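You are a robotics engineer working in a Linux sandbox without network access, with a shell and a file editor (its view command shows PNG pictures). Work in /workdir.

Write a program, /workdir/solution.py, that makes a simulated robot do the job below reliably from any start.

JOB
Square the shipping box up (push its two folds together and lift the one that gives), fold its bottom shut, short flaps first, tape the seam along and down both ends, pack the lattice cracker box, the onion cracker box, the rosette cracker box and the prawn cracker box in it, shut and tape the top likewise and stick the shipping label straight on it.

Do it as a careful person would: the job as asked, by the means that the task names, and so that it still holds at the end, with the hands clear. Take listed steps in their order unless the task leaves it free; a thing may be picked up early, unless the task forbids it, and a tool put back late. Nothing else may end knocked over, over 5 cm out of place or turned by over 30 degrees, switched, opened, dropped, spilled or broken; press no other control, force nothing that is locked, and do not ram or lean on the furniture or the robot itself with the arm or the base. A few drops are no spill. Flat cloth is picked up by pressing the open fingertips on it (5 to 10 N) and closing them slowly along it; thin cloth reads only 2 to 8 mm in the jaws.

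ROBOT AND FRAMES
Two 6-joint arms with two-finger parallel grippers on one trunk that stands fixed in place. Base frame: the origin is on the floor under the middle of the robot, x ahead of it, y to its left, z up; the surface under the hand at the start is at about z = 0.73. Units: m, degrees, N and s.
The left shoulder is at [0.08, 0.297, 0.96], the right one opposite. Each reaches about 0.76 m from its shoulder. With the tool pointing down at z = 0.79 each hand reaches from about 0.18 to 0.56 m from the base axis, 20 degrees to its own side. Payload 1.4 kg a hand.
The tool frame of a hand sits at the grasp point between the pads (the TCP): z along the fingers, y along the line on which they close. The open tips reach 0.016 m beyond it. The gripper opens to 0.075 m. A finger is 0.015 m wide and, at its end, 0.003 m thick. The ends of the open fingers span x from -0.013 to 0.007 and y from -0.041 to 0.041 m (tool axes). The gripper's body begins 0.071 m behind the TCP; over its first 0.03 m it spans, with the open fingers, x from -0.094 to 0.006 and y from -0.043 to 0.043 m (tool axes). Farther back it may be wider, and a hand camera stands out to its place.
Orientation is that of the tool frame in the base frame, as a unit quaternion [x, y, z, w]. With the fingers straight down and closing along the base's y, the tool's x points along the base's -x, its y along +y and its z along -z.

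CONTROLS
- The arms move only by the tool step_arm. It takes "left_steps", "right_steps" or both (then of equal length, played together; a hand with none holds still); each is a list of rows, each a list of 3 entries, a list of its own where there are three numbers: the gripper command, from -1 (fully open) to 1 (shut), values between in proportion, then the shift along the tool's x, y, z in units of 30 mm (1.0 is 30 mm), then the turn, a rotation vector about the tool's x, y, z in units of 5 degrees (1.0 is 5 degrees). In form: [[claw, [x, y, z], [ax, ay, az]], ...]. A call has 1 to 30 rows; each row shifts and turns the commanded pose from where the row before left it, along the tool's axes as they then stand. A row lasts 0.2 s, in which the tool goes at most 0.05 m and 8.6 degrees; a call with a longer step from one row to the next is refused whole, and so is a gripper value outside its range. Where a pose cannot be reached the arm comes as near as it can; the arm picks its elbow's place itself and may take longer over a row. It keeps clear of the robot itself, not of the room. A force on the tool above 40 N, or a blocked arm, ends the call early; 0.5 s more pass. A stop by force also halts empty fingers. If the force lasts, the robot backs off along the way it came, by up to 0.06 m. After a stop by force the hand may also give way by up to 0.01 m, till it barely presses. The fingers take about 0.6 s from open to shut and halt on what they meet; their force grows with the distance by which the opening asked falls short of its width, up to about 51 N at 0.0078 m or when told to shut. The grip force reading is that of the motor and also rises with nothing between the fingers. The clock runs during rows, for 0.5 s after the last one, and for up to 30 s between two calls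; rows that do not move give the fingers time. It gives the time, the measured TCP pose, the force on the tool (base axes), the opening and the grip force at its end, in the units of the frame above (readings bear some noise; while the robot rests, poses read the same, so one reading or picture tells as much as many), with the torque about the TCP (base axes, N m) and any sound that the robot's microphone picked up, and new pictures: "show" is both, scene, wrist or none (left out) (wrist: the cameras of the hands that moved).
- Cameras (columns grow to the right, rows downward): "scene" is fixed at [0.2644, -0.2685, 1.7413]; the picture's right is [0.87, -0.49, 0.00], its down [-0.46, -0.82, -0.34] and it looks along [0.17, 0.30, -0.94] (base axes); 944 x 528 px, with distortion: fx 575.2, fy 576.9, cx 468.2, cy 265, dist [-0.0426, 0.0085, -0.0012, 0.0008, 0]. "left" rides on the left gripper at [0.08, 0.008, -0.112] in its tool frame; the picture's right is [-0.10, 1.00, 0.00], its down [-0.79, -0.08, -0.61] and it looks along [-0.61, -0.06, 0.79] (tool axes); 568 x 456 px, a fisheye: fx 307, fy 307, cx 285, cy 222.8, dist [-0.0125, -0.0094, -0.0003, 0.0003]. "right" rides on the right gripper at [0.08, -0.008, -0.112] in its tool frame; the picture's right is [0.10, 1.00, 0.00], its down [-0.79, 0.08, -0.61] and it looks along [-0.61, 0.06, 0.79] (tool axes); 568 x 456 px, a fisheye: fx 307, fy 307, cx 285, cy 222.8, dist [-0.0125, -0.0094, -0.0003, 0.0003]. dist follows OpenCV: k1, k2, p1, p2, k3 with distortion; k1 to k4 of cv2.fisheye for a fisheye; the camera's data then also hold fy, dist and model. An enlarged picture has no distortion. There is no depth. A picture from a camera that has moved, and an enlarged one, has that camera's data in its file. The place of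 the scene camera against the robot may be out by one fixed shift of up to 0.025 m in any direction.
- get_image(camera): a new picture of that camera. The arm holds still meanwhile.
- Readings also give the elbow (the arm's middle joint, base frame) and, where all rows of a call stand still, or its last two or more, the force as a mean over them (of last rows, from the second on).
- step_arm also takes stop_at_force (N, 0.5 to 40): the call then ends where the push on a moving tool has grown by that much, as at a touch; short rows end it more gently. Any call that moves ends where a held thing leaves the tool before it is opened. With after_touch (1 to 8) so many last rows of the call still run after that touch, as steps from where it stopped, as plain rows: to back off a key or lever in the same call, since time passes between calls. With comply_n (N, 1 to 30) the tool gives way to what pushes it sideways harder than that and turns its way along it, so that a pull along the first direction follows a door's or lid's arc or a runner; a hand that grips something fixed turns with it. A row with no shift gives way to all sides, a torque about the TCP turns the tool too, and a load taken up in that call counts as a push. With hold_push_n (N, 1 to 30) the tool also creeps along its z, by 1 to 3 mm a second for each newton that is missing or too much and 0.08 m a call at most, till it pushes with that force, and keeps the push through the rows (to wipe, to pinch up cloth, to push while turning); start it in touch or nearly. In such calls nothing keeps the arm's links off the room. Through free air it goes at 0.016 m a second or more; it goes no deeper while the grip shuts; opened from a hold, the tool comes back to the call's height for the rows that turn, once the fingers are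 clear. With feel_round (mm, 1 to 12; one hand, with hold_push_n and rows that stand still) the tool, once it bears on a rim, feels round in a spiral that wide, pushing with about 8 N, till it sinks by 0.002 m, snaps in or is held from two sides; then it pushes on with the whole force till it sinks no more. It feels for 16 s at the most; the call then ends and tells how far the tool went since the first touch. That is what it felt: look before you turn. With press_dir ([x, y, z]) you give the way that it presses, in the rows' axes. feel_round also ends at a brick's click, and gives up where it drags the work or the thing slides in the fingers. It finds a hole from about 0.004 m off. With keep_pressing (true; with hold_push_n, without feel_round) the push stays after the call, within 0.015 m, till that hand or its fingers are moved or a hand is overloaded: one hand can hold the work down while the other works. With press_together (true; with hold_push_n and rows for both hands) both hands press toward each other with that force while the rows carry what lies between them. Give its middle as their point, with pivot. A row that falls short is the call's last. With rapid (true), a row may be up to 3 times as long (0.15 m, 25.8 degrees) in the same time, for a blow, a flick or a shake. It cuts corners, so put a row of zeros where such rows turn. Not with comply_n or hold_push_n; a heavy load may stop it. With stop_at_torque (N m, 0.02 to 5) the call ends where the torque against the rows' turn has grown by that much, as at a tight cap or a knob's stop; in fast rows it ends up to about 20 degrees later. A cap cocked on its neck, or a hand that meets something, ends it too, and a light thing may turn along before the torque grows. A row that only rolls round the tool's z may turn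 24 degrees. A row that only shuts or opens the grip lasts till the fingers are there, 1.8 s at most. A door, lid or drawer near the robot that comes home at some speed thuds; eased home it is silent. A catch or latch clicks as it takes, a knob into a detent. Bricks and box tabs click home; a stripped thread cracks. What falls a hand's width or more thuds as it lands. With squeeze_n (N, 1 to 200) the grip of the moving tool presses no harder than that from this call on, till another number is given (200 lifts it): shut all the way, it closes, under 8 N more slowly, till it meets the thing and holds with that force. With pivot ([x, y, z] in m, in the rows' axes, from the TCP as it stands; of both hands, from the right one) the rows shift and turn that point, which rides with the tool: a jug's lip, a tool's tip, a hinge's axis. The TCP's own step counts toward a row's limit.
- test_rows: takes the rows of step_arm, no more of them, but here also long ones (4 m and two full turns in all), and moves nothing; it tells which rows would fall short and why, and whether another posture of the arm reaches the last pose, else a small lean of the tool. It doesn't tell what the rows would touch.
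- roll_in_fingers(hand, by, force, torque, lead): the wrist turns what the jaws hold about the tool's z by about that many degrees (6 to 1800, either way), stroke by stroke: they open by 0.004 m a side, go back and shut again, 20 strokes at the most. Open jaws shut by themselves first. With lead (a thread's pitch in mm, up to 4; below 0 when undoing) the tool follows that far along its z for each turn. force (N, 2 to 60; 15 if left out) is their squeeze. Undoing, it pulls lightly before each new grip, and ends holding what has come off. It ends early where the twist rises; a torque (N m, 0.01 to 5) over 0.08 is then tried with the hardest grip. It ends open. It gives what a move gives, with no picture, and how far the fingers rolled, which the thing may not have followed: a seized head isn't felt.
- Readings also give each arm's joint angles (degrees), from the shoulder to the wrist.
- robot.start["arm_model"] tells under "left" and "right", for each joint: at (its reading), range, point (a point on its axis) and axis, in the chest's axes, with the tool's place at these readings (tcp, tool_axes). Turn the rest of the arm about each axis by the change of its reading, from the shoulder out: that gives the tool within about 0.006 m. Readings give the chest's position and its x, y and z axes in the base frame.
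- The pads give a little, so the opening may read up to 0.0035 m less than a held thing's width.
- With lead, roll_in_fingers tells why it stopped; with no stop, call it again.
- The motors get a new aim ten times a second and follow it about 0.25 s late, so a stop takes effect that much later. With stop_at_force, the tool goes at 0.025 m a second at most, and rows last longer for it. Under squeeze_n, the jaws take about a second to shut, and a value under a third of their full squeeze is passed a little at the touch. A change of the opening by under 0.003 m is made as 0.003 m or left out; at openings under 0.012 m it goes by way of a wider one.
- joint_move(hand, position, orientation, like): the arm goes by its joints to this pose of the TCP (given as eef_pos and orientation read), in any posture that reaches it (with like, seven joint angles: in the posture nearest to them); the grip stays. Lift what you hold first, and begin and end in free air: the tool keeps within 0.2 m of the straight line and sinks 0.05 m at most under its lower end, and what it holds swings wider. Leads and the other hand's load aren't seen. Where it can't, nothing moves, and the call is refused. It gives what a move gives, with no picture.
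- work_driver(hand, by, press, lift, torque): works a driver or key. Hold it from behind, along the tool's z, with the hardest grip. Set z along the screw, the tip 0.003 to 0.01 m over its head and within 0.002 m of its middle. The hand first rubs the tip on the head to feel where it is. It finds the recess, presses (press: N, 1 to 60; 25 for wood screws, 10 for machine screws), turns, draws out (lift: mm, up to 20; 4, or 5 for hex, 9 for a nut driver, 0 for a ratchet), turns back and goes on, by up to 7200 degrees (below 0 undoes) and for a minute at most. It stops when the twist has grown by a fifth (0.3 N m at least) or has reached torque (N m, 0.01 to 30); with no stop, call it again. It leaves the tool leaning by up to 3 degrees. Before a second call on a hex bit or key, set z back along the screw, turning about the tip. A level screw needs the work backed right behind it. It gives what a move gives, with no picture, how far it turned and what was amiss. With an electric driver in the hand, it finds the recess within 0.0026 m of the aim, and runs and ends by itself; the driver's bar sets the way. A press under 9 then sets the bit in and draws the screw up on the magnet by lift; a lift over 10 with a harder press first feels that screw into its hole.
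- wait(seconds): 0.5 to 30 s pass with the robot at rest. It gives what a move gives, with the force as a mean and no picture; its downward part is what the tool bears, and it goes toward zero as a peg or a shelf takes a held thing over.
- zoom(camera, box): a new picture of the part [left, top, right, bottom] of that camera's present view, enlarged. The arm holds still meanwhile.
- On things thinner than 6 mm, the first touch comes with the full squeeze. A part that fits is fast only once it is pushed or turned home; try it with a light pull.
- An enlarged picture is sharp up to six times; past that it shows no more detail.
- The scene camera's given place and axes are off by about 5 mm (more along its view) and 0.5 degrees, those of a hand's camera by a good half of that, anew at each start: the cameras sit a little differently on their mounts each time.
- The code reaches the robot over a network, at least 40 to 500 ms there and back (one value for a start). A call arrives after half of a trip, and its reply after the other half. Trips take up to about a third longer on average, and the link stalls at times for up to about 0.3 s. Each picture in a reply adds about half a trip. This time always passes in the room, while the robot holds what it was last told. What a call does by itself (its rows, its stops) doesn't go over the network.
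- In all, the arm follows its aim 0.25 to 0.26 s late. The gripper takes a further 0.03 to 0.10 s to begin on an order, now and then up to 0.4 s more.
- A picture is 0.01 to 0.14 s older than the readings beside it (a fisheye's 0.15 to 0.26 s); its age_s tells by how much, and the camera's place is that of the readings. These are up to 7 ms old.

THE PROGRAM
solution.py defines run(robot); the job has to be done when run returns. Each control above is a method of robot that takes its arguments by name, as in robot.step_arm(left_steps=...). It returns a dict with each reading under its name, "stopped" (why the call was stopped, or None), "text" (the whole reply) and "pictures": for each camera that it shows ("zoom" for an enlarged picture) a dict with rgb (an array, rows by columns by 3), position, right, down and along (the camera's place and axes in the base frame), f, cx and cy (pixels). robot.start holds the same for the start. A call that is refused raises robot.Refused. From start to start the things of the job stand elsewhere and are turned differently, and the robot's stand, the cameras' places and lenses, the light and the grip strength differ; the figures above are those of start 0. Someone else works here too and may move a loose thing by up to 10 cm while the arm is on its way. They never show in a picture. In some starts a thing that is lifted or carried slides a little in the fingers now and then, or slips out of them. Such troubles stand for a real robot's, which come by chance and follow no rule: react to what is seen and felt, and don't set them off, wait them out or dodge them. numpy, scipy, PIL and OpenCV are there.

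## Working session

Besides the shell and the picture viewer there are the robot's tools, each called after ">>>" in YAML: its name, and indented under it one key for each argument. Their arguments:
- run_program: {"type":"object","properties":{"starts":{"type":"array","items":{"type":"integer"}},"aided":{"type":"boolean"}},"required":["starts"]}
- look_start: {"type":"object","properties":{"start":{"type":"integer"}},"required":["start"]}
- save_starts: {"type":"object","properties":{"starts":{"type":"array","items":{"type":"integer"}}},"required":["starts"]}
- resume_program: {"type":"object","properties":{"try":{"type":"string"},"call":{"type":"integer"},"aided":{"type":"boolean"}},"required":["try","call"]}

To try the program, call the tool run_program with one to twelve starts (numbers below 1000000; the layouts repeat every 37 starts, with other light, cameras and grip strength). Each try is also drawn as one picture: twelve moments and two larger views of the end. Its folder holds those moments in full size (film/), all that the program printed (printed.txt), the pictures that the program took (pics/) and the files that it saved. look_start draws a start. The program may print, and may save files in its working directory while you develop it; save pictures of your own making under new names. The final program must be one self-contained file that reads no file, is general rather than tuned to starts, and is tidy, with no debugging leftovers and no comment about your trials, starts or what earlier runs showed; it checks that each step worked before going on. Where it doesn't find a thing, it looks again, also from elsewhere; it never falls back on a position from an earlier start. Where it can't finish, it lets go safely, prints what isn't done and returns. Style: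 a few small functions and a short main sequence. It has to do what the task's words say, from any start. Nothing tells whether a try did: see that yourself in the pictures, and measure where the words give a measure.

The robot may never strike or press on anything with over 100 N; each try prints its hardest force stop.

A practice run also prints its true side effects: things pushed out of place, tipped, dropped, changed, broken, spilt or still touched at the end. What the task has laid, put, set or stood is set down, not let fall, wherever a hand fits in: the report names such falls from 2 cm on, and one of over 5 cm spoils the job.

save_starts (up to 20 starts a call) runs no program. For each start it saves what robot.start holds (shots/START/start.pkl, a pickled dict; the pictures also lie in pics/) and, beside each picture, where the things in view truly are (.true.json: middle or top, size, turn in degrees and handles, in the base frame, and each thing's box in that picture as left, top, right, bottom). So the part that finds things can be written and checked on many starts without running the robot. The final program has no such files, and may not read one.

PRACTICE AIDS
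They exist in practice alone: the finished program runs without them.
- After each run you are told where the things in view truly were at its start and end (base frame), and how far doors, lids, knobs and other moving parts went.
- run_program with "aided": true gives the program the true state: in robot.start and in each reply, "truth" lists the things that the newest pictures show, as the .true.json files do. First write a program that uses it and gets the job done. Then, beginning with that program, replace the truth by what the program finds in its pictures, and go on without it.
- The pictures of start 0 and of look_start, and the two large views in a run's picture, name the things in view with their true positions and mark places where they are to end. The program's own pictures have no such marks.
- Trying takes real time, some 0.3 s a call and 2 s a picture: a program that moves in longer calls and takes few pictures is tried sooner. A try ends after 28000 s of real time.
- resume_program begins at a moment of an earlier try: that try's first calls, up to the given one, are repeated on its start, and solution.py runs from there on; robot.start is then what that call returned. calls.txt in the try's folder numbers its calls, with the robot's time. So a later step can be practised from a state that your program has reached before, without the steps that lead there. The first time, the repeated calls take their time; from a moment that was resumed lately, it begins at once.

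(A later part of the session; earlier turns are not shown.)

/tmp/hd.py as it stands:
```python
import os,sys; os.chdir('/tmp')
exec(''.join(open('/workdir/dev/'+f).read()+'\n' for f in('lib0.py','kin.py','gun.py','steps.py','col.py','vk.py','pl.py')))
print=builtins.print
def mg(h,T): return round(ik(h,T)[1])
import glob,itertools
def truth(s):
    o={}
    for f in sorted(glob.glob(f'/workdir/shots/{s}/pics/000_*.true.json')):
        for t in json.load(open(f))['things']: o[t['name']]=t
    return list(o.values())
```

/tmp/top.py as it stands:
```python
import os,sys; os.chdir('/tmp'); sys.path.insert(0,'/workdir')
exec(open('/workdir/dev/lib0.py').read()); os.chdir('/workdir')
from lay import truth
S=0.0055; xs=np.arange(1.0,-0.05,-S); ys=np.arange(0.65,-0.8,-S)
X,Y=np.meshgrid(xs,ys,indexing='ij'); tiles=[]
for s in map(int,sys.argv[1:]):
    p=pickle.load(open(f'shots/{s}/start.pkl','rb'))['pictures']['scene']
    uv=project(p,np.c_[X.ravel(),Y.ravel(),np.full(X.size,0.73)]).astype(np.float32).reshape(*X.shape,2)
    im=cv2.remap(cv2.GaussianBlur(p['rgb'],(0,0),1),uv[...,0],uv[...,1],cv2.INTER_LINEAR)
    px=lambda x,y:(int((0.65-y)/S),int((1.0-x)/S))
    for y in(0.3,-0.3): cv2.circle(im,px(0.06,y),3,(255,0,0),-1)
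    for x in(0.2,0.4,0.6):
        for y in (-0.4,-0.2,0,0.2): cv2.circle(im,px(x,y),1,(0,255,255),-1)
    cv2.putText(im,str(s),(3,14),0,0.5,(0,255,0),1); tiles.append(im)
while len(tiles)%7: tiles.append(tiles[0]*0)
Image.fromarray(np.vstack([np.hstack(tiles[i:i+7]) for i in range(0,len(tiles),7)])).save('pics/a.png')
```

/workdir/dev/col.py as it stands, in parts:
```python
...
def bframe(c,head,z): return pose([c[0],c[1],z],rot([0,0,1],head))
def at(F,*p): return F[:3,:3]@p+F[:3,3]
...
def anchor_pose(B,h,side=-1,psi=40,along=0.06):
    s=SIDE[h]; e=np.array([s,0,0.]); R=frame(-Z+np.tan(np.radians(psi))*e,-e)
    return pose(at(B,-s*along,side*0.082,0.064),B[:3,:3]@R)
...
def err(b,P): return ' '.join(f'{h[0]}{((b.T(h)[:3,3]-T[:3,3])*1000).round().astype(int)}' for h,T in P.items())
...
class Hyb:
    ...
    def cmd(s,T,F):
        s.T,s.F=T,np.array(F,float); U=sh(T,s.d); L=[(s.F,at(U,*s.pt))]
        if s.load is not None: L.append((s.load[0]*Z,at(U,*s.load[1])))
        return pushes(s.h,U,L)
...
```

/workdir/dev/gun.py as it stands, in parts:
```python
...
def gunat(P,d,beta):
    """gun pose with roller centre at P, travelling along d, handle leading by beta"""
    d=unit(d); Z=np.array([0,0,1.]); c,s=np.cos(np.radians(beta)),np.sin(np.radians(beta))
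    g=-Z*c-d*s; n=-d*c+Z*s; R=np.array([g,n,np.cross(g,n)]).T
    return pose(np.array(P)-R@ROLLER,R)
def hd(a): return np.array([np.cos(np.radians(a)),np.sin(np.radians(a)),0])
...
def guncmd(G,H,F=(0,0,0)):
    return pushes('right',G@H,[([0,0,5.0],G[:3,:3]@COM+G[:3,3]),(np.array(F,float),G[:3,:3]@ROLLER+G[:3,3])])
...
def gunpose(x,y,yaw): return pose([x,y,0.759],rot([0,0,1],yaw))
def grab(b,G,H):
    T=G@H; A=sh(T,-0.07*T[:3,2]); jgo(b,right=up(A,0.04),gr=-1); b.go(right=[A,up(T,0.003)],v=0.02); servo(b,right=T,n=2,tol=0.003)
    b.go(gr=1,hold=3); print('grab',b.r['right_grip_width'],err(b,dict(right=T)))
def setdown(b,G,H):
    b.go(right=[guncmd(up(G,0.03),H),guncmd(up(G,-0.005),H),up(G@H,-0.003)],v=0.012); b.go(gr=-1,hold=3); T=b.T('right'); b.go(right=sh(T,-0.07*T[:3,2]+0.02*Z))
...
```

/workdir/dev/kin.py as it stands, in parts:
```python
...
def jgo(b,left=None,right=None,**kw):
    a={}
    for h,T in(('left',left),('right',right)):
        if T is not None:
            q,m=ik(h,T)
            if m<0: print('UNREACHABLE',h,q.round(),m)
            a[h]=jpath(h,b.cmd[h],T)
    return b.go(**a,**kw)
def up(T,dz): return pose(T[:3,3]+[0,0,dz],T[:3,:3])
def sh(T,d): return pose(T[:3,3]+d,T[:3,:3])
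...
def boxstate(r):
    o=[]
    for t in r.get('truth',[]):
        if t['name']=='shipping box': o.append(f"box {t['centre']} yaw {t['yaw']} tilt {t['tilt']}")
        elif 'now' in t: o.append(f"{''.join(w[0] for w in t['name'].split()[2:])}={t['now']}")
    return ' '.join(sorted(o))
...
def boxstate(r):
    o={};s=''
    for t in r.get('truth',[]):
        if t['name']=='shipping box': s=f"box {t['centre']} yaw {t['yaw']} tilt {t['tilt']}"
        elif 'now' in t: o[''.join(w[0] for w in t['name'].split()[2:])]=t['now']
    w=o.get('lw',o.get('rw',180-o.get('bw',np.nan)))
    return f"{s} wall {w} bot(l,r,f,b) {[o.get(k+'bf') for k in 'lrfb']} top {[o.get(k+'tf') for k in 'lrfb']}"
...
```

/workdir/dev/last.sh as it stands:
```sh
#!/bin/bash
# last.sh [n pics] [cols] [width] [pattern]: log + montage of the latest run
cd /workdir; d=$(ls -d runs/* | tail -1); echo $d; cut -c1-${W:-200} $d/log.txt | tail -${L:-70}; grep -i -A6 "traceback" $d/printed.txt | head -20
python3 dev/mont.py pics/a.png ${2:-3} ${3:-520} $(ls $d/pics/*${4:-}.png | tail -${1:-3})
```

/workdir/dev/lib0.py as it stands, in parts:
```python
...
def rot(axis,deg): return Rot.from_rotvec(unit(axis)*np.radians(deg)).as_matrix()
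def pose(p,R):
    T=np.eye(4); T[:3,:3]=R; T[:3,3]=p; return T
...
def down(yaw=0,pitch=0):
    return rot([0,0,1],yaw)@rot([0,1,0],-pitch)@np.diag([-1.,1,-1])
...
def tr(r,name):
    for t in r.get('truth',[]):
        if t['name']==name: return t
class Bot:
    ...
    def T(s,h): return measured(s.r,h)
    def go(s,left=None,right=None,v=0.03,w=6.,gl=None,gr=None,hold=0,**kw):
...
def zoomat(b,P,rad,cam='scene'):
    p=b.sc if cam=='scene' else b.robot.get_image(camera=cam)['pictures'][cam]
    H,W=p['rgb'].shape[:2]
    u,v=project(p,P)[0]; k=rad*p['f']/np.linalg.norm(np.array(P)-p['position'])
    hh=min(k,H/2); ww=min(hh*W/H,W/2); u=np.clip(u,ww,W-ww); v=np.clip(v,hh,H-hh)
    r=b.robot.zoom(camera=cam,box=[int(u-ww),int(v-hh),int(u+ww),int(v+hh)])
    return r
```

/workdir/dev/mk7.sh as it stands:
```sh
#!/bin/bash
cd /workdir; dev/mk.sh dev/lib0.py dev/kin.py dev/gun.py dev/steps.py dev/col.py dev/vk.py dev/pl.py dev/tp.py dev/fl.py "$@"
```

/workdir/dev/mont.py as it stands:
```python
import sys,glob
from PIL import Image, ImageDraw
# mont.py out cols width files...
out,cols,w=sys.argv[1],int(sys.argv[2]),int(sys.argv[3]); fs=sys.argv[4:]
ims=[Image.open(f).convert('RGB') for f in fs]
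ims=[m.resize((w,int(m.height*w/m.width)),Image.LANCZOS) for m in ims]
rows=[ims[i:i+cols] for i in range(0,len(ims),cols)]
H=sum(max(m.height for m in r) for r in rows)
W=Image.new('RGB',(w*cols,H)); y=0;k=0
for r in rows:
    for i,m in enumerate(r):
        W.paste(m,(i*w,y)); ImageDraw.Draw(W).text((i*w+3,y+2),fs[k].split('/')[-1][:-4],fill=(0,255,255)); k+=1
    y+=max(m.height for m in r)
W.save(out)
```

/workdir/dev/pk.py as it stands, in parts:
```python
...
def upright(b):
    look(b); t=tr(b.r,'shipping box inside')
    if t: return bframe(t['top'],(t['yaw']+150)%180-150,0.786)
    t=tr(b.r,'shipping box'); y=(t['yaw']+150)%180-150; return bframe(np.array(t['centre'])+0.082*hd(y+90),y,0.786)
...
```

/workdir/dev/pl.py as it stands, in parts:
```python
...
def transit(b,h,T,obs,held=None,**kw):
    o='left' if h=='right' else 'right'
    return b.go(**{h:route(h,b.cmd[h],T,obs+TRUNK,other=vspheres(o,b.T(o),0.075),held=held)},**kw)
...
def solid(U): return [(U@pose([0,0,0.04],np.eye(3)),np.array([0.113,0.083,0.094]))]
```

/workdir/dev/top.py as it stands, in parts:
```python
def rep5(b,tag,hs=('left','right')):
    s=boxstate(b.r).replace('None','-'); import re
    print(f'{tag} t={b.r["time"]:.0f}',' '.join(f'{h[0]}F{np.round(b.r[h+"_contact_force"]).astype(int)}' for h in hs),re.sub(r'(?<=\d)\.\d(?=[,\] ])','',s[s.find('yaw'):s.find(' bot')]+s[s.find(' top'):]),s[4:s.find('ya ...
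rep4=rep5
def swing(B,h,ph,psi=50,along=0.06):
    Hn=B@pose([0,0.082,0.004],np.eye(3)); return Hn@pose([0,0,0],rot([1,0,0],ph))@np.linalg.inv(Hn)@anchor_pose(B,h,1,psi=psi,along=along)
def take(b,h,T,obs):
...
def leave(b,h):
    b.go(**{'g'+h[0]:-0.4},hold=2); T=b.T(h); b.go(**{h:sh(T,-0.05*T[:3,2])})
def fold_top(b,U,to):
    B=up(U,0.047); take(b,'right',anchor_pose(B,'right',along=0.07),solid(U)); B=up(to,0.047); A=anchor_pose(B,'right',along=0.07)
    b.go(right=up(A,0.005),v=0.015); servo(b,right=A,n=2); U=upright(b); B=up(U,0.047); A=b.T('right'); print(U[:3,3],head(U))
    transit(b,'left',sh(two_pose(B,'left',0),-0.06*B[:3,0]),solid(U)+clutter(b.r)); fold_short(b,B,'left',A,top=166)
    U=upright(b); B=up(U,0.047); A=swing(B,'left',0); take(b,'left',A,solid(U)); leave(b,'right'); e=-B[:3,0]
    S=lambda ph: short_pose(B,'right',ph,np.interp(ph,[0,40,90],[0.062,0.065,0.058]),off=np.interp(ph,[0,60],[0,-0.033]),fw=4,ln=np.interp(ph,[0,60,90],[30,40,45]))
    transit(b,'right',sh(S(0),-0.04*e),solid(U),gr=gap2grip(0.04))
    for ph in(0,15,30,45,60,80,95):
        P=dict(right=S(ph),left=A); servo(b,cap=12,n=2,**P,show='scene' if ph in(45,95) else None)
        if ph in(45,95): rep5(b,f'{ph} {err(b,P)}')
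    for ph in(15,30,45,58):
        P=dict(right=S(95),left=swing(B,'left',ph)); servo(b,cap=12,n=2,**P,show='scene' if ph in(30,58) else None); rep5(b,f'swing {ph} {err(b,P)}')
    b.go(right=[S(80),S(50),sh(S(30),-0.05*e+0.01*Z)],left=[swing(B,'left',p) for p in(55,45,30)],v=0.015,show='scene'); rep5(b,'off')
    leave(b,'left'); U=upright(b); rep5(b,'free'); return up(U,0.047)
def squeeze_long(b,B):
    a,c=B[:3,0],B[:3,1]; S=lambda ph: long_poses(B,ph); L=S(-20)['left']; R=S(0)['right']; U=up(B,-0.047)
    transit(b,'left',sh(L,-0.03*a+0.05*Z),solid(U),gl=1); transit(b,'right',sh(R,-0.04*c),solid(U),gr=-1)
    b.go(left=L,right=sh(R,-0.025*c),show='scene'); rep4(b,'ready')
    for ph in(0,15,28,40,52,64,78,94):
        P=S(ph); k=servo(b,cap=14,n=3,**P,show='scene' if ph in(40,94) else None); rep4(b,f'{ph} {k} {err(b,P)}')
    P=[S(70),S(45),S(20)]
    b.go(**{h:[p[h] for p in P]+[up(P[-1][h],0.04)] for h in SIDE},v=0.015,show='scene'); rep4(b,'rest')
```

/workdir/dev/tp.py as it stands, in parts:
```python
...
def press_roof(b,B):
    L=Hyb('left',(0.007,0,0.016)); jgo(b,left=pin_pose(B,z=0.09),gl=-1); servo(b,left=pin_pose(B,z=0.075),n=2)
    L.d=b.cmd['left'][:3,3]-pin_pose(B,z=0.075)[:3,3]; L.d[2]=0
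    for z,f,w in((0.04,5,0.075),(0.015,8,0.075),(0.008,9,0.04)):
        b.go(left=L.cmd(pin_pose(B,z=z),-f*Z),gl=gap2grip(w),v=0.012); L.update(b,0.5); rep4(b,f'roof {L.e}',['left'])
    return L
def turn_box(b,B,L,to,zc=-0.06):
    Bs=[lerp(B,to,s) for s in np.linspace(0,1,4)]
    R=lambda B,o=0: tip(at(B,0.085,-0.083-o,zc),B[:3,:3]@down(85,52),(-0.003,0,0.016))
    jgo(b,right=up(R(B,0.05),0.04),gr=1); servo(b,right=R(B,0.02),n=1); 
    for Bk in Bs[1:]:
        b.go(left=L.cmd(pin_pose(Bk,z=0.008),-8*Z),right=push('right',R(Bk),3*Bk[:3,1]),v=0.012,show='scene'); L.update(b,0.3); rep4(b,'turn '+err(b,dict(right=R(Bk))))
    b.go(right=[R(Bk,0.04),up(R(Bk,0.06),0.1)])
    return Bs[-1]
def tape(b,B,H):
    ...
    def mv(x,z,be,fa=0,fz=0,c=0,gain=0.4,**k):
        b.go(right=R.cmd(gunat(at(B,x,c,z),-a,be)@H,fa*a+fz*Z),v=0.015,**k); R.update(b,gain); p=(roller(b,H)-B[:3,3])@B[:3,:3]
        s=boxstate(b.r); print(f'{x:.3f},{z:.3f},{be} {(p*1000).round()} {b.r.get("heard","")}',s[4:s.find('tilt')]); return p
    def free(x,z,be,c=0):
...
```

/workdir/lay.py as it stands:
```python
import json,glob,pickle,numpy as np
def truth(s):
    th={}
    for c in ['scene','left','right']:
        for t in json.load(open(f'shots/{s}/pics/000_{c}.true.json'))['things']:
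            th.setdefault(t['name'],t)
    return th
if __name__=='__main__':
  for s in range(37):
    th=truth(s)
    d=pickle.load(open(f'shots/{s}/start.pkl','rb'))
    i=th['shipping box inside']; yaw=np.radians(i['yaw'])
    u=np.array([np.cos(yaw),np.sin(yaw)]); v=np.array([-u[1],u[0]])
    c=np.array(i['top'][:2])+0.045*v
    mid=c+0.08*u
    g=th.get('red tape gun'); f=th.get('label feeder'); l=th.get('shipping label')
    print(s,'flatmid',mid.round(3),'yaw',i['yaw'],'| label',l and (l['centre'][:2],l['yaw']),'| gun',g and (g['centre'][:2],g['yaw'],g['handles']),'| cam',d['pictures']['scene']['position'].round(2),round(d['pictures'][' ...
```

View /workdir/pics/a.png

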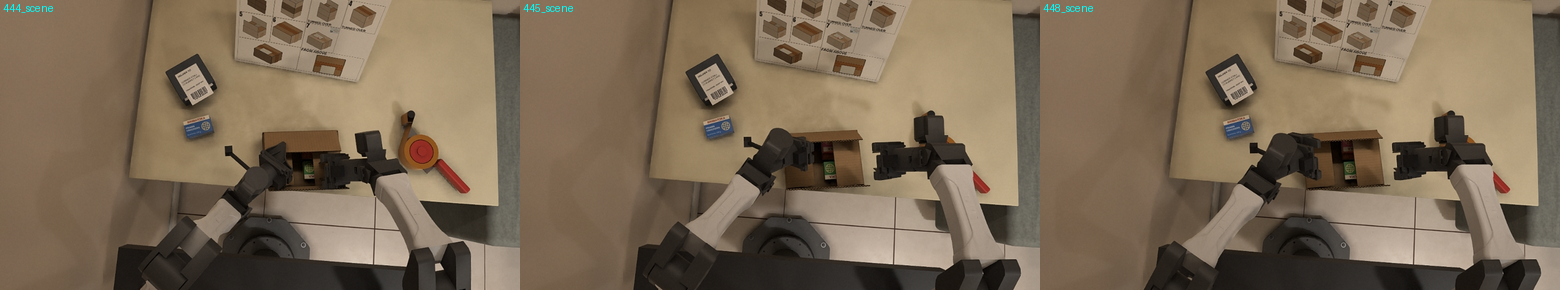

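```bash
cd /workdir
cat dev/e30.py dev/e31.py dev/e32.py | cut -c1-260
```

```text
H=pose([0.04,0,-0.004],down(180,-10))
def run(robot):
    b=Bot(robot,'060_start25'); B=nearframe(b)
    jgo(b,right=guncmd(up(gunpose(0.44,-0.54,45),0.2),H),w=5); zoomat(b,at(B,0.05,0,0),0.09)
def run(robot):
    b=Bot(robot,'062_start25'); jgo(b,left=pose([0.3,0.2,1.0],down(-20,40)),right=pose([0.3,-0.42,0.98],down(20,30)))
    M0=bframe((0.505,-0.149),-36,0.861); M1=bframe((0.49,-0.08),-20,0.842)
    tumble(b,M0,M1)
    jgo(b,left=pose([0.3,0.25,1.0],down(-20,40))); look(b)
    t=tr(b.r,'shipping box'); M1=bframe(np.array(t['centre'])+0.0815*hd(t['yaw']+90),t['yaw'],0.842) if t else M1
    print(M1[:3,3],head(M1),t)
    stand_by_flap(b,'right',M1@pose([0,0,0],rot([0,1,0],-90)),bframe((0.47,-0.05),-80,0.786))
def fw(b):
    t=tr(b.r,'shipping box'); return np.array(t['centre']),t['yaw'],t['tilt']
def trial(b,pl,pr,w,F):
    look(b); c,yaw,_=fw(b); M0=bframe(c[:2]+0.0815*hd(yaw+90)[:2],yaw,0.861)
    Hh={h:clamp_pose([0,-SIDE[h],0],p[0],p[2],p[1],0.0) for h,p in(('left',pl),('right',pr))}
    for h,p in(('left',pl),('right',pr)):
        if p[0]<50: Hh[h]=sh(Hh[h],0.025*(rot([0,1,0],p[2])@[0,0,-1.]))
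    P=lambda M,o=0: {h:sh(M@Hh[h],o*SIDE[h]*M[:3,1]) for h in SIDE}
    g=gap2grip(w); jgo(b,**P(M0,0.04),gl=g,gr=g); servo(b,**P(M0,0.012),n=2)
    d={h:b.cmd[h][:3,3]-P(M0,0.012)[h][:3,3] for h in SIDE}
    C=lambda M,f: {h:push(h,sh(P(M)[h],d[h]),-f*SIDE[h]*M[:3,1]) for h in SIDE}
    b.go(**C(M0,F),v=0.02); o=f'{pl} {pr} w{w} F{F}:'
    for k in range(3):
        b.go(**C(up(M0,0.04),F),v=0.02,hold=2 if k else 0); look(b); c2,y2,t2=fw(b); o+=f' t{b.r["time"]:.1f} {((c2-c)@M0[:3,:3]*1000).round()} y{y2-yaw:.0f} t{t2}'
    print(o,err(b,P(up(M0,0.04))))
    M1=bframe([0.49,-0.13]-(c2-c)[:2],-32-(y2-yaw),0.861)
    b.go(**C(up(M1,0.03),F),v=0.02); b.go(**C(up(M1,-0.004),F),v=0.02); b.go(**{h:[C(M1,0)[h],P(M1,0.05)[h]] for h in SIDE},v=0.02)
def run(robot):
    b=Bot(robot,'062_start25'); jgo(b,left=pose([0.3,0.2,1.0],down(-20,40)),right=pose([0.3,-0.42,0.98],down(20,30)))
    trial(b,(44,-1,315),(44,-1,0),0.055,9)
    trial(b,(60,-1,295),(60,-1,0),0.055,9)
    trial(b,(60,-1,295),(60,-1,0),0.0,9)
    trial(b,(44,-1,315),(44,-1,0),0.055,15)
    trial(b,(60,-1,295),(60,-1,0),0.055,15)
```

```bash
cd /workdir; cat dev/e28.py dev/e29.py | cut -c1-260; grep -n "tape(b" dev/e*.py | cut -c1-200; head -c 900 runs/062_start25/log.txt
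```

```text
H2=pose([0.04,0,-0.004],down(180,-10))
def run(robot):
    b=Bot(robot,'058_start25'); G2=gunpose(0.44,-0.54,45)
    B=nearframe(b); tape(b,B,H2)
    jgo(b,left=pose([0.33,0.15,0.9],down(-45,45)),right=guncmd(gunat(at(B,0.1,-0.1,0.08),-B[:3,0],0),H2),w=4); jgo(b,right=guncmd(up(G2,0.15),H2),w=4); setdown(b,G2,H2); look(b,'left'); zoomat(b,at(B,0,0,0),0.13)
H=pose([0.04,0,-0.004],down(180,-10))
def run(robot):
    b=Bot(robot,'058_start25'); B=nearframe(b)
    a=B[:3,0]; Hi=np.linalg.inv(H); R=Hyb('right',at(Hi,*ROLLER),(5.0,at(Hi,*COM)))
    def mv(x,z,be,fa,fz,gain=0.4,**k):
        b.go(right=R.cmd(gunat(at(B,x,0,z),-a,be)@H,fa*a+fz*Z),v=0.012,**k); R.update(b,gain)
        print(f'{x},{z},{fz} {((roller(b,H)-B[:3,3])@B[:3,:3]*1000).round()} {b.r.get("heard","")}',np.round(np.array(b.r['right_contact_force'])@B[:3,:3]))
    jgo(b,right=guncmd(gunat(at(B,0.11,0,0.06),-a,-10),H),w=4)
    mv(0.105,0.03,-10,0,0,0.8); mv(0.105,0.022,-10,0,0,0.8)
    for x,f in((0.105,3),(0.105,7),(0.095,7),(0.085,7),(0.075,7),(0.065,7),(0.08,7),(0.09,7),(0.07,7),(0.055,7)): mv(x,0.014,-10,0,-f)
    mv(0.055,0.03,-10,0,0); mv(0.03,0.03,-10,0,0)
    for x,f in((0.03,7),(0.02,7),(0.01,7)): mv(x,0.014,-10,0,-f)
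    mv(0.01,0.03,-10,0,0)
    for z in(0.05,0.07,0.09,0.11): mv(0.01,z,-10,0,0)
    mv(0.2,0.11,-10,0,0); zoomat(b,at(B,0.05,0,0),0.09)
dev/e28.py:4:    B=nearframe(b); tape(b,B,H2)
0.085,0.025,-15 [ 86. -57.  25.]  [0.414, -0.182, 0.861] yaw -43.0 
0.085,0.008,-15 [ 88. -57.   5.]  [0.414, -0.182, 0.861] yaw -43.0 
0.100,0.030,-15 [ 99. -41.  33.]  [0.414, -0.182, 0.861] yaw -43.0 
0.150,0.020,-15 [149.  -2.  24.]  [0.414, -0.182, 0.861] yaw -43.0 
0.140,-0.058,-15 [140.   0. -52.]  [0.414, -0.183, 0.861] yaw -43.0 
0.140,-0.058,-15 [140.   1. -55.]  [0.414, -0.183, 0.861] yaw -43.0 
0.122,-0.058,-15 [120.  -1. -66.]  [0.414, -0.183, 0.861] yaw -43.0 
0.122,-0.030,-15 [120.  -3. -46.] rip [0.414, -0.183, 0.861] yaw -43.0 
0.122,-0.010,-15 [120.  -1. -19.] rip [0.414, -0.183, 0.861] yaw -43.0 
0.136,-0.010,-15 [135.   4.  -1.]  [0.414, -0.183, 0.861] yaw -43.0 
0.136,0.024,-15 [135.   3.  27.]  [0.414, -0.183, 0.861] yaw -43.0 
0.102,0.020,-15 [103.   1.  20.]  [0.414, -0.183, 0.861] yaw -43.0 
0.102,0.012,-15 [106.   2.  11.] rip [0.414, -0.183, 0.861] yaw -43.0 
0
```

```bash
cd /workdir; python3 - <<'E'
s=open('/workdir/dev/top.py').read()
s=s.replace("b.go(**{h:sh(T,-0.05*T[:3,2])})","b.go(**{h:[sh(T,-0.06*T[:3,2]),sh(T,-0.08*T[:3,2]+0.035*Z)]})")
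open('/workdir/dev/top.py','w').write(s)
E
cat > dev/e37.py <<'E'
H2=pose([0.04,0,-0.004],down(180,-10))
def topframe(b): return up(upright(b),0.047)
def run(robot):
    b=Bot(robot,'070_start25'); leave(b,'right'); U=upright(b); transit(b,'left',pose([0.3,0.25,1.0],down(-20,40)),solid(U))
    B=fold_top(b,U,bframe((0.45,-0.08),-83,0.786)); squeeze_long(b,B)
    B=topframe(b); b.go(right=sh(b.cmd['right'],-0.05*B[:3,1]+0.03*Z)); L=press_roof(b,B); turn_box(b,B,L,bframe((0.47,-0.12),-40,0.833),zc=-0.04)
    G2=gunpose(0.44,-0.54,45); jgo(b,right=pose([0.3,-0.4,0.98],down(20,30))); grab(b,G2,H2); b.go(right=guncmd(up(G2,0.15),H2),v=0.012)
    B=topframe(b); rep5(b,'tape'); tape(b,B,H2)
    jgo(b,left=pose([0.33,0.15,0.95],down(-45,45)),right=guncmd(gunat(at(B,0.1,-0.1,0.08),-B[:3,0],0),H2),w=4); jgo(b,right=guncmd(up(G2,0.15),H2),w=4); setdown(b,G2,H2); zoomat(b,at(B,0,0,0),0.15)
    zoomat(b,[0.665,0.283,0.805],0.09)
E
dev/mk7.sh dev/pk.py dev/top.py dev/e37.py
```

```text
(no output)
```

>>> resume_program:
  try: "070_start25"
  call: 236
  aided: true

```text
start 25: the program crashed; ended at 709 s after 152 calls; force stops 0; side effects: order gun is still touched; order carton back is still touched; order carton back top is still touched; order carton right top is still touched; picture: runs/075_start25/film.png
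truly, at the start (base frame, m): shipping box middle [0.487, -0.078, 0.732], turned -96.0 degrees; lattice cracker box middle [0.438, 0.198, 0.749], turned -59.0 degrees; shipping box inside top [0.443, -0.074, 0.813], turned -96.0 degrees; onion cracker box middle [0.428, 0.38, 0.749], turned -116.0 degrees; rosette cracker box middle [0.608, 0.143, 0.749], turned 148.0 degrees; prawn cracker box middle [0.547, 0.274, 0.749], turned -74.0 degrees; shipping label middle [0.665, 0.283, 0.805], turned -54.0 degrees; shipping box left bottom flap middle [0.403, -0.04, 0.738], turned to 0.0 degrees (shut 90.0, open 0.0); shipping box front bottom flap middle [0.396, -0.069, 0.732], turned to 0.0 degrees (shut 90.0, open 0.0); shipping box back bottom flap middle [0.381, -0.229, 0.741], turned to 0.0 degrees (shut 90.0, open 0.0); shipping box left wall middle [0.49, -0.048, 0.738], turned to 2.0 degrees (shut 90.0, open 0.0); shipping box back wall middle [0.472, -0.238, 0.741], turned to 178.0 degrees (shut 90.0, open 0.0); label feeder middle [0.686, 0.298, 0.767], turned -54.0 degrees; shipping box left top flap middle [0.577, -0.057, 0.738], turned to 0.0 degrees (shut 90.0, open 0.0); shipping box front top flap middle [0.578, -0.087, 0.732], turned to 0.0 degrees (shut 90.0, open 0.0); shipping box back top flap middle [0.562, -0.247, 0.741], turned to 0.0 degrees (shut 90.0, open 0.0)
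truly, at the end (base frame, m): shipping box middle [0.354, -0.06, 0.784], turned 86.0 degrees; lattice cracker box middle [0.438, 0.198, 0.749], turned -59.0 degrees; shipping box inside top [0.435, -0.065, 0.738], turned 86.0 degrees; onion cracker box middle [0.428, 0.38, 0.749], turned -116.0 degrees; rosette cracker box middle [0.612, 0.147, 0.749], turned 149.0 degrees; prawn cracker box middle [0.547, 0.274, 0.749], turned -74.0 degrees; shipping label middle [0.665, 0.283, 0.805], turned -54.0 degrees; shipping box back wall middle [0.518, -0.064, 0.782], turned to 92.4 degrees (shut 90.0, open 0.0); shipping box back bottom flap middle [0.477, -0.061, 0.732], turned to 89.6 degrees (shut 90.0, open 0.0); red tape gun middle [0.328, 0.072, 0.933], turned -20.0 degrees; shipping box right top flap middle [0.442, 0.017, 0.805], turned to 127.5 degrees (shut 90.0, open 0.0); shipping box right bottom flap middle [0.442, 0.009, 0.736], turned to 89.7 degrees (shut 90.0, open 0.0); shipping box front bottom flap middle [0.394, -0.063, 0.732], turned to 89.6 degrees (shut 90.0, open 0.0); shipping box left bottom flap middle [0.429, -0.133, 0.736], turned to 89.7 degrees (shut 90.0, open 0.0); shipping box back top flap middle [0.524, -0.064, 0.873], turned to -7.9 degrees (shut 90.0, open 0.0); shipping box right wall middle [0.443, 0.05, 0.783], turned to 87.6 degrees (shut 90.0, open 0.0)
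truly, parts that move: shipping box left bottom flap turns from 90 (shut) to 0 (open) degrees: 0 at the start, 0 to 89.9 on the way, 89.7 at the end; shipping box front bottom flap turns from 90 (shut) to 0 (open) degrees: 0 at the start, 0 to 90.2 on the way, 89.6 at the end; shipping box back bottom flap turns from 90 (shut) to 0 (open) degrees: 0 at the start, 0 to 89.6 on the way, 89.6 at the end; shipping box left wall turns from 90 (shut) to 0 (open) degrees: 2 at the start, 2 to 87.9 on the way, 87.6 at the end; shipping box back wall turns from 90 (shut) to 0 (open) degrees: 178 at the start, 92 to 178 on the way, 92.4 at the end; shipping box left top flap turns from 90 (shut) to 0 (open) degrees: 0 at the start, -0.8 to 107.3 on the way, 50.4 at the end; shipping box front top flap turns from 90 (shut) to 0 (open) degrees: 0 at the start, -8.8 to 4.7 on the way, -8.8 at the end; shipping box back top flap turns from 90 (shut) to 0 (open) degrees: 0 at the start, -10.2 to 55.7 on the way, -7.9 at the end
Traceback (most recent call last):
  File "solution.py", line 778, in run
    B=topframe(b); rep5(b,'tape'); tape(b,B,H2)
                                   ~~~~^^^^^^^^
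  File "solution.py", line 665, in tape
    for z in(-0.014,-0.038,-0.06): x=mv(x+0.004,z,50,fa=4.5)[0]-0.004
                                     ~~^^^^^^^^^^^^^^^^^^^^^
  File "solution.py", line 641, in mv
    b.go(right=R.cmd(gunat(at(B,x,c,z),-a,be)@H,fa*a+fz*Z),v=0.015,**k); R.update(b,gain); p=(roller(b,H)-B[:3,3])@B[:3,:3]
    ~~~~^^^^^^^^^^^^^^^^^^^^^^^^^^^^^^^^^^^^^^^^^^^^^^^^^^^^^^^^^^^^^^^
  File "solution.py", line 47, in go
    A=seq[h][-1]; seq[h]+=[within(h,lerp(A,paths[h][i],(k+1)/m)) for k in range(m)]
                           ~~~~~~^^^^^^^^^^^^^^^^^^^^^^^^^^^^^^^
  File "solution.py", line 188, in within
    assert m>-12,('unreachable',h,q.round(),m)
           ^^^^^
AssertionError: ('unreachable', 'right', array([  73.,   48.,  148., -101.,  127.,  -54.]), np.float64(-12.57562187326684))
```

```bash
cd /workdir; L=100 W=130 dev/last.sh 2 2 780 | sed 's/tilt 90 wall 87//' | tail -n +9
```

```text
swing 15 r[-2  2 -1] l[ 3 -2  2] t=534 lF[ 3 -2  3] rF[2 1 3] yaw 99 tilt 89 wall 87 top [90, 91, -4, 11] [0.373, -0.093, 0.782]  
swing 30 r[-3 -1 -3] l[ 2 -3  4] t=537 lF[ 1 -2  1] rF[0 0 2] yaw 98 tilt 89 wall 87 top [93, 91, -3, 27] [0.371, -0.093, 0.783]  
swing 45 r[-3 -2 -2] l[ 2 -3  6] t=540 lF[ 1 -1  2] rF[1 0 2] yaw 97 tilt 89 wall 87 top [92, 91, -1, 42] [0.37, -0.092, 0.782]  
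swing 58 r[ 2 -1  1] l[ 0 -1  6] t=542 lF[-2  1  5] rF[ 2 -1  2] yaw 97 tilt 89 wall 87 top [89, 91, -2, 55] [0.37, -0.088, 0.782]
off t=546 lF[-1  1  0] rF[-3  1  0] yaw 98 tilt 89 wall 87 top [79, 91, -1, 27] [0.367, -0.091, 0.783]  
free t=550 lF[-2 -2 -1] rF[-3 -1  0] yaw 98 tilt 89 wall 87 top [79, 91, -1, 25] [0.368, -0.091, 0.782]  
ready t=564 lF[-1  0  0] rF[-1  0  0] yaw 98 tilt 89 wall 87 top [79, 91, -1, 25] [0.368, -0.091, 0.782]  
0 2 l[-2  1 -4] r[2 1 2] t=568 lF[-1  0  0] rF[0 0 0] yaw 98  top [79, 91, 0, 25] [0.369, -0.091, 0.784]  
15 2 l[ 2 -1  5] r[-3 -1 -4] t=571 lF[ 4 -2  1] rF[ 0  0 -1] yaw 99 tilt 91 wall 87 top [79, 91, 0, 25] [0.378, -0.091, 0.784]  
28 2 l[10  0  9] r[-5 -2  1] t=575 lF[4 0 2] rF[-5 -2  6] yaw 100 tilt 91 wall 87 top [79, 91, 1, 26] [0.381, -0.09, 0.784]  
40 2 l[22  1 16] r[-5  5 -3] t=578 lF[ 9 -1  3] rF[-12   0   9] yaw 101 tilt 91 wall 87 top [80, 91, 4, 28] [0.389, -0.088, 0.784]
52 2 l[31 -1 22] r[ -4  -9 -12] t=582 lF[9 0 3] rF[-7 -1  0] yaw 108 tilt 91 wall 87 top [82, 91, 4, 33] [0.406, -0.094, 0.784]  
64 2 l[-28   1 -14] r[23  8 16] t=586 lF[0 0 0] rF[-1 -1  0] yaw 114 tilt 91 wall 87 top [81, 91, 1, 29] [0.444, -0.069, 0.784]  
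78 2 l[-1  1 -5] r[1 0 0] t=590 lF[ 1 -1  0] rF[0 0 0] yaw 115 tilt 89 wall 87 top [81, 91, 1, 29] [0.445, -0.07, 0.782]  
94 2 l[1 0 3] r[-1  0 -1] t=593 lF[-1  0  2] rF[0 1 1] yaw 115 tilt 89 wall 87 top [81, 92, 1, 29] [0.445, -0.07, 0.782]  
rest t=596 lF[0 1 1] rF[1 2 0] yaw 115 tilt 89 wall 87 top [81, 91, 1, 28] [0.445, -0.07, 0.782]  
roof [ 0.0179 -0.0129  0.0181] t=604 lF[0 0 2] yaw 113 tilt 91 wall 87 top [80, 91, 0, 27] [0.448, -0.064, 0.784]  
roof [ 0.0178 -0.0118  0.0421] t=606 lF[-2  0  1] yaw 113 tilt 91 wall 87 top [76, 123, -0, 19] [0.448, -0.062, 0.784]  
roof [ 0.0182 -0.0129  0.0576] t=607 lF[-3  0  3] yaw 114 tilt 89 wall 87 top [76, 127, -0, 19] [0.438, -0.041, 0.782]  
turn r[13  7 13] t=613 lF[1 0 1] rF[-1  1  2] yaw 114 tilt 89 wall 87 top [76, 112, -0, -] [0.437, -0.041, 0.782]  
turn r[12  8 11] t=615 lF[ 2 -1  0] rF[-2  0  1] yaw 129 tilt 89 wall 87 top [76, 101, -0, 20] [0.419, -0.07, 0.782]  
turn r[9 9 9] t=617 lF[-2  2  1] rF[-2  0  0] yaw 140 tilt 89 wall 87 top [76, 96, -0, -] [0.402, -0.105, 0.782]  
grab 0.0219 r[ 0  0 -1]
tape t=639 lF[0 2 0] rF[ 0  1 -5] yaw 140 tilt 89 wall 87 top [76, 94, -0, -] [0.401, -0.106, 0.782]  
0.085,0.025,-15 [ 84. -58.  23.]  [0.399, -0.107, 0.782] yaw 138.0 
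0.085,0.008,-15 [ 90. -58.   6.]  [0.399, -0.107, 0.782] yaw 138.0 
0.100,0.030,-15 [100. -39.  36.]  [0.399, -0.107, 0.782] yaw 138.0 
0.150,0.020,-15 [149.  -0.  25.]  [0.399, -0.107, 0.782] yaw 138.0 
0.140,-0.058,-15 [141.   3. -49.]  [0.399, -0.107, 0.782] yaw 138.0 
0.140,-0.058,-15 [141.   2. -55.]  [0.399, -0.107, 0.782] yaw 138.0 
0.122,-0.058,-15 [102.  -6. -71.]  [0.389, -0.1, 0.783] yaw 139.0 
0.122,-0.030,-15 [101.  -2. -41.]  [0.388, -0.099, 0.783] yaw 139.0 
0.122,-0.010,-15 [100.  -2. -20.]  [0.387, -0.098, 0.783] yaw 139.0 
0.116,-0.010,-15 [110.   1. -12.]  [0.387, -0.098, 0.783] yaw 139.0 
0.116,0.024,-15 [113.   4.  19.]  [0.388, -0.099, 0.783] yaw 139.0 
0.082,0.020,-15 [85. -0. 22.]  [0.388, -0.099, 0.782] yaw 139.0 
0.082,0.012,-15 [87. -4. 10.]  [0.388, -0.098, 0.783] yaw 139.0 
0.070,0.012,-10 [87.  3.  8.]  [0.388, -0.098, 0.784] yaw 140.0 
0.040,0.012,-5 [67.  6. 10.]  [0.388, -0.098, 0.784] yaw 140.0 
SHORT ['right hand out of reach, approached as far as the arm can: row 3 (row 3: the arm would meet the other arm; short by 0.007 
0.015,0.012,0 [ 15. -12. -14.]  [0.388, -0.099, 0.782] yaw 140.0 
SHORT ['left hand out of reach, approached as far as the arm can: row 1 (row 1: the arm would meet the other arm; short by 0.005 m
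-0.015,0.012,15 [ 25. -23. -20.]  [0.443, -0.075, 0.784] yaw 118.0 
-0.045,0.012,32 [ 35. -41.   0.]  [0.439, -0.075, 0.784] yaw 116.0 
-0.075,0.012,48 [-84. -18. -26.]  [0.339, -0.032, 0.782] yaw 89.0 
[0.0204 0.0822 0.0579]
-0.090,0.012,50 [-102.    9.   -4.]  [0.337, -0.031, 0.784] yaw 78.0 
-0.100,0.012,50 [-108.   11.   -2.]  [0.337, -0.031, 0.784] yaw 78.0 
-0.110,0.012,50 [-111.    8.   -2.]  [0.337, -0.031, 0.784] yaw 78.0 
-0.120,0.012,50 [-115.    5.   -3.]  [0.337, -0.031, 0.784] yaw 78.0 
SHORT ['right hand out of reach, approached as far as the arm can: row 1 (row 1: the arm would meet the other arm; short by 0.01 m
-0.130,0.012,50 [-116.    4.   -3.]  [0.337, -0.031, 0.784] yaw 78.0 
SHORT ['right hand out of reach, approached as far as the arm can: row 1 (row 1: the arm would meet the other arm; short by 0.013 
-0.140,0.012,50 [-116.    4.   -3.]  [0.337, -0.031, 0.784] yaw 78.0 
SHORT ['right hand out of reach, approached as far as the arm can: row 1 (row 1: the arm would meet the other arm; short by 0.015 
-0.150,0.012,50 [-116.    4.   -3.]  [0.337, -0.031, 0.784] yaw 78.0 
-0.124,-0.014,50 [-111.   16.   15.]  [0.337, -0.031, 0.784] yaw 78.0 
-0.124,-0.014,50 [-117.   24.   14.]  [0.338, -0.034, 0.784] yaw 78.0 
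-0.124,-0.014,50 [-133.   25.   13.]  [0.339, -0.035, 0.784] yaw 79.0 
-0.124,-0.014,50 [-132.   21.   11.]  [0.341, -0.04, 0.784] yaw 80.0 
-0.112,-0.014,50 [-112.   13.    6.]  [0.348, -0.052, 0.783] yaw 84.0 
  clamp right [ 81.  41. 143. -88. 135. -52.] 0
  clamp right [ 79.  42. 145. -91. 133. -53.] -3
SHORT ['right hand out of reach, approached as far as the arm can: row 5 (row 5: joint 4 at its end (1 is at the shoulder); short 
-0.112,-0.038,50 [-61.  14.  -5.]  [0.354, -0.06, 0.784] yaw 86.0 
  clamp right [ 77.  44. 146. -92. 131. -53.] -4
  clamp right [ 75.  46. 147. -96. 129. -54.] -8
Traceback (most recent call last):
  File "solution.py", line 778, in run
    B=topframe(b); rep5(b,'tape'); tape(b,B,H2)
```

View /workdir/pics/a.png

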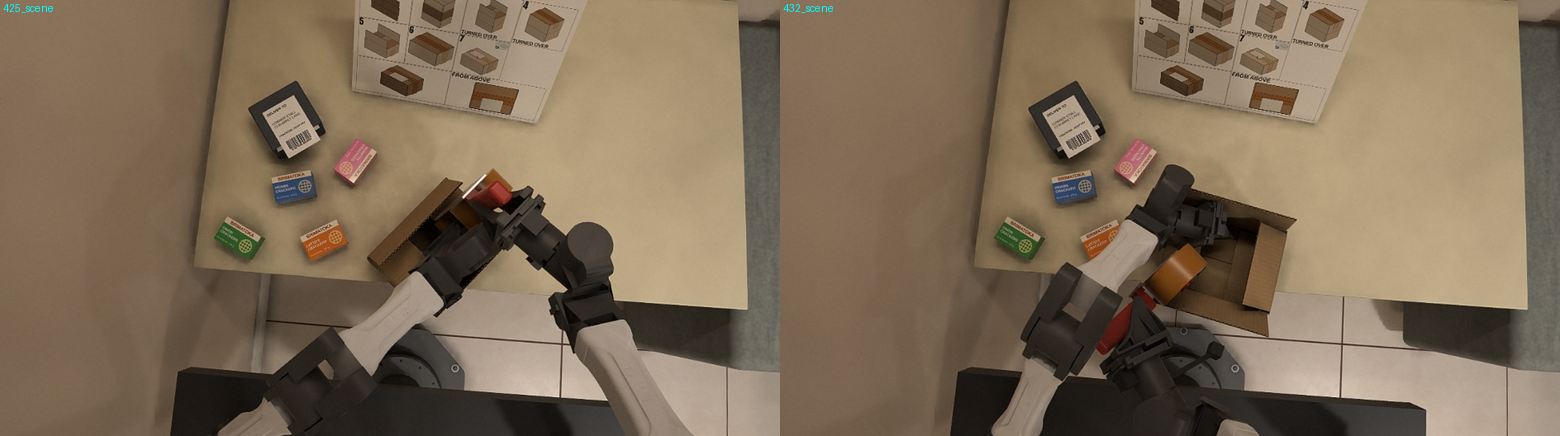

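```bash
cd /workdir
cat > /tmp/t17.py <<'E'
exec(open('/tmp/hd.py').read())
def swing(B,h,ph,psi=40,along=0.06):
    Hn=B@pose([0,-0.082,0.004],np.eye(3)); return Hn@pose([0,0,0],rot([1,0,0],-ph))@np.linalg.inv(Hn)@anchor_pose(B,h,psi=psi,along=along)
for c in((0.45,-0.08,-85),(0.42,-0.1,-85),(0.45,-0.02,-85),(0.45,-0.06,-75),(0.48,-0.1,-85),(0.48,-0.04,-80)):
    B=bframe(c[:2],c[2],0.833)
    print(c,[[mg('left',swing(B,'left',p,psi)) for p in(0,35,45)] for psi in (35,45,55,62)])
E
python3 /tmp/t17.py
```

```text
(0.45, -0.08, -85) [[57, 8, -26], [58, 29, 12], [50, 28, 22], [45, 24, 19]]
(0.42, -0.1, -85) [[59, 19, -1], [61, 34, 26], [54, 29, 23], [47, 27, 21]]
(0.45, -0.02, -85) [[56, 8, -15], [53, 23, 5], [45, 26, 22], [39, 22, 17]]
(0.45, -0.06, -75) [[62, 30, 16], [60, 36, 28], [50, 32, 25], [43, 30, 24]]
(0.48, -0.1, -85) [[52, -28, -55], [57, 16, -25], [50, 28, 22], [45, 25, 20]]
(0.48, -0.04, -80) [[57, 9, -24], [57, 29, 12], [50, 28, 22], [45, 24, 19]]
```

```bash
cd /workdir; python3 - <<'E'
s=open('/workdir/dev/top.py').read()
s=s.replace("""    Hn=B@pose([0,0.082,0.004],np.eye(3)); return Hn@pose([0,0,0],rot([1,0,0],ph))@np.linalg.inv(Hn)@anchor_pose(B,h,1,psi=psi,along=along)""",
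"""    Hn=B@pose([0,-0.082,0.004],np.eye(3)); return Hn@pose([0,0,0],rot([1,0,0],-ph))@np.linalg.inv(Hn)@anchor_pose(B,h,psi=psi,along=along)""").replace("psi=50,along","psi=54,along")
s=s.replace("[0,-0.033]","[0,0.022]").replace("for ph in(15,30,45,58):","for ph in(15,30,44):").replace("ph in(30,58) else None); rep5(b,f'swing {ph} {err(b,P)}')","ph in(44,) else None)\n    rep5(b,f'swing {ph} {err(b,P)}')").replace("for p in(55,45,30)","for p in(42,35,20)")
s=s.replace("show='scene' if ph in(40,94) else None); rep4(b,f'{ph} {k} {err(b,P)}')","show='scene' if ph in(40,94) else None); rep4(b,f'{ph} {k} {err(b,P)}'); assert ph<40 or tr(b.r,'shipping box front top flap')['now']>20")
open('/workdir/dev/top.py','w').write(s)
s=open('/workdir/dev/tp.py').read()
s=s.replace("""s=boxstate(b.r); print(f'{x:.3f},{z:.3f},{be} {(p*1000).round()} {b.r.get("heard","")}',s[4:s.find('tilt')]); return p""","""print(f'{x*1000:.0f},{z*1000:.0f}>{(p*1000).round().astype(int)}{b.r.get("heard","")}',end='; '); return p""")
open('/workdir/dev/tp.py','w').write(s)
E
dev/mk7.sh dev/pk.py dev/top.py dev/e37.py
```

```text
(no output)
```

>>> resume_program:
  try: "070_start25"
  call: 236
  aided: true

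```text
start 25: the program crashed; ended at 578 s after 77 calls; force stops 0; side effects: order carton front top is still touched; order carton back top is still touched; picture: runs/076_start25/film.png
truly, at the start (base frame, m): shipping box middle [0.487, -0.078, 0.732], turned -96.0 degrees; lattice cracker box middle [0.438, 0.198, 0.749], turned -59.0 degrees; shipping box inside top [0.443, -0.074, 0.813], turned -96.0 degrees; onion cracker box middle [0.428, 0.38, 0.749], turned -116.0 degrees; rosette cracker box middle [0.608, 0.143, 0.749], turned 148.0 degrees; prawn cracker box middle [0.547, 0.274, 0.749], turned -74.0 degrees; shipping label middle [0.665, 0.283, 0.805], turned -54.0 degrees; shipping box left bottom flap middle [0.403, -0.04, 0.738], turned to 0.0 degrees (shut 90.0, open 0.0); shipping box front bottom flap middle [0.396, -0.069, 0.732], turned to 0.0 degrees (shut 90.0, open 0.0); shipping box back bottom flap middle [0.381, -0.229, 0.741], turned to 0.0 degrees (shut 90.0, open 0.0); shipping box left wall middle [0.49, -0.048, 0.738], turned to 2.0 degrees (shut 90.0, open 0.0); shipping box back wall middle [0.472, -0.238, 0.741], turned to 178.0 degrees (shut 90.0, open 0.0); label feeder middle [0.686, 0.298, 0.767], turned -54.0 degrees; shipping box left top flap middle [0.577, -0.057, 0.738], turned to 0.0 degrees (shut 90.0, open 0.0); shipping box front top flap middle [0.578, -0.087, 0.732], turned to 0.0 degrees (shut 90.0, open 0.0); shipping box back top flap middle [0.562, -0.247, 0.741], turned to 0.0 degrees (shut 90.0, open 0.0)
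truly, at the end (base frame, m): shipping box middle [0.403, -0.091, 0.783], turned 99.0 degrees; lattice cracker box middle [0.438, 0.198, 0.749], turned -59.0 degrees; shipping box inside top [0.484, -0.078, 0.738], turned 99.0 degrees; onion cracker box middle [0.428, 0.38, 0.749], turned -116.0 degrees; rosette cracker box middle [0.612, 0.147, 0.749], turned 149.0 degrees; prawn cracker box middle [0.547, 0.274, 0.749], turned -74.0 degrees; shipping label middle [0.665, 0.283, 0.805], turned -54.0 degrees; shipping box front top flap middle [0.408, -0.09, 0.874], turned to 7.1 degrees (shut 90.0, open 0.0); shipping box back top flap middle [0.565, -0.072, 0.874], turned to 0.9 degrees (shut 90.0, open 0.0); shipping box right top flap middle [0.472, -0.011, 0.828], turned to 91.9 degrees (shut 90.0, open 0.0); shipping box back wall middle [0.566, -0.072, 0.782], turned to 87.7 degrees (shut 90.0, open 0.0); shipping box left top flap middle [0.498, -0.16, 0.854], turned to 52.0 degrees (shut 90.0, open 0.0); shipping box right wall middle [0.467, 0.029, 0.782], turned to 92.3 degrees (shut 90.0, open 0.0); shipping box front bottom flap middle [0.443, -0.085, 0.732], turned to 89.9 degrees (shut 90.0, open 0.0); shipping box back bottom flap middle [0.526, -0.078, 0.732], turned to 89.8 degrees (shut 90.0, open 0.0); shipping box left wall middle [0.502, -0.192, 0.783], turned to 92.3 degrees (shut 90.0, open 0.0)
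truly, parts that move: shipping box left bottom flap turns from 90 (shut) to 0 (open) degrees: 0 at the start, 0 to 89.9 on the way, 89.7 at the end; shipping box front bottom flap turns from 90 (shut) to 0 (open) degrees: 0 at the start, 0 to 90.2 on the way, 89.9 at the end; shipping box back bottom flap turns from 90 (shut) to 0 (open) degrees: 0 at the start, 0 to 89.8 on the way, 89.8 at the end; shipping box left wall turns from 90 (shut) to 0 (open) degrees: 2 at the start, 2 to 92.4 on the way, 92.3 at the end; shipping box back wall turns from 90 (shut) to 0 (open) degrees: 178 at the start, 87.6 to 178 on the way, 87.7 at the end; shipping box left top flap turns from 90 (shut) to 0 (open) degrees: 0 at the start, -0.8 to 76.5 on the way, 52 at the end; shipping box front top flap turns from 90 (shut) to 0 (open) degrees: 0 at the start, -2.2 to 22 on the way, 7.1 at the end; shipping box back top flap turns from 90 (shut) to 0 (open) degrees: 0 at the start, -0.6 to 0.9 on the way, 0.9 at the end
Traceback (most recent call last):
  File "solution.py", line 776, in run
    B=fold_top(b,U,bframe((0.45,-0.08),-83,0.786)); squeeze_long(b,B)
                                                    ~~~~~~~~~~~~^^^^^
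  File "solution.py", line 769, in squeeze_long
    P=S(ph); k=servo(b,cap=14,n=3,**P,show='scene' if ph in(40,94) else None); rep4(b,f'{ph} {k} {err(b,P)}'); assert ph<40 or tr(b.r,'shipping box front top flap')['now']>20
                                                                                                                      ^^^^^^^^^^^^^^^^^^^^^^^^^^^^^^^^^^^^^^^^^^^^^^^^^^^^^^^^
AssertionError
```

```bash
cd /workdir; L=100 W=1500 dev/last.sh 2 2 780 | sed 's/tilt .. wall 87//' | tail -n +8
```

```text
95 r[-1 -7 13] l[0 2 0] t=533 lF[-4 11  6] rF[ -3 -13  16] yaw 100  top [70, 92, 0, -0] [0.376, -0.085, 0.783]  
swing 44 r[ 26 -13  13] l[ 2 -2 11] t=542 lF[-13  18  17] rF[ 6 -8  8] yaw 101 tilt 92 wall 92 top [76, 91, 22, -0] [0.4, -0.089, 0.788]  
off t=546 lF[ 3 -2  1] rF[-2  1 -1] yaw 98 tilt 92 wall 92 top [73, 91, 17, -0] [0.383, -0.093, 0.789]  
free t=549 lF[ 0 -1 -1] rF[ 0  2 -1] yaw 95 tilt 90 wall 92 top [51, 91, 6, -0] [0.391, -0.089, 0.782]  
ready t=564 lF[1 0 1] rF[-2 -2 -1] yaw 95 tilt 90 wall 92 top [51, 91, 6, -0] [0.391, -0.089, 0.782]  
0 2 l[5 1 0] r[-4 -2 -1] t=567 lF[3 0 1] rF[-3 -2  0] yaw 99 tilt 90 wall 92 top [51, 91, 6, 0] [0.381, -0.097, 0.782]  
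15 2 l[12  3  9] r[-12   0   1] t=571 lF[ 9 -1  2] rF[-12  -5   9] yaw 98 tilt 90 wall 92 top [51, 91, 7, 0] [0.381, -0.094, 0.783]  
28 2 l[34  6 21] r[-4  2 -2] t=574 lF[12  0  3] rF[-16  -2   9] yaw 97 tilt 90 wall 92 top [51, 91, 7, 0] [0.398, -0.089, 0.783]  
40 2 l[43  5 30] r[-11   4  -3] t=578 lF[13 -1  3] rF[-14   0  10] yaw 99 tilt 90 wall 92 top [52, 91, 7, 0] [0.403, -0.091, 0.783]  
Traceback (most recent call last):
  File "solution.py", line 776, in run
    B=fold_top(b,U,bframe((0.45,-0.08),-83,0.786)); squeeze_long(b,B)
```

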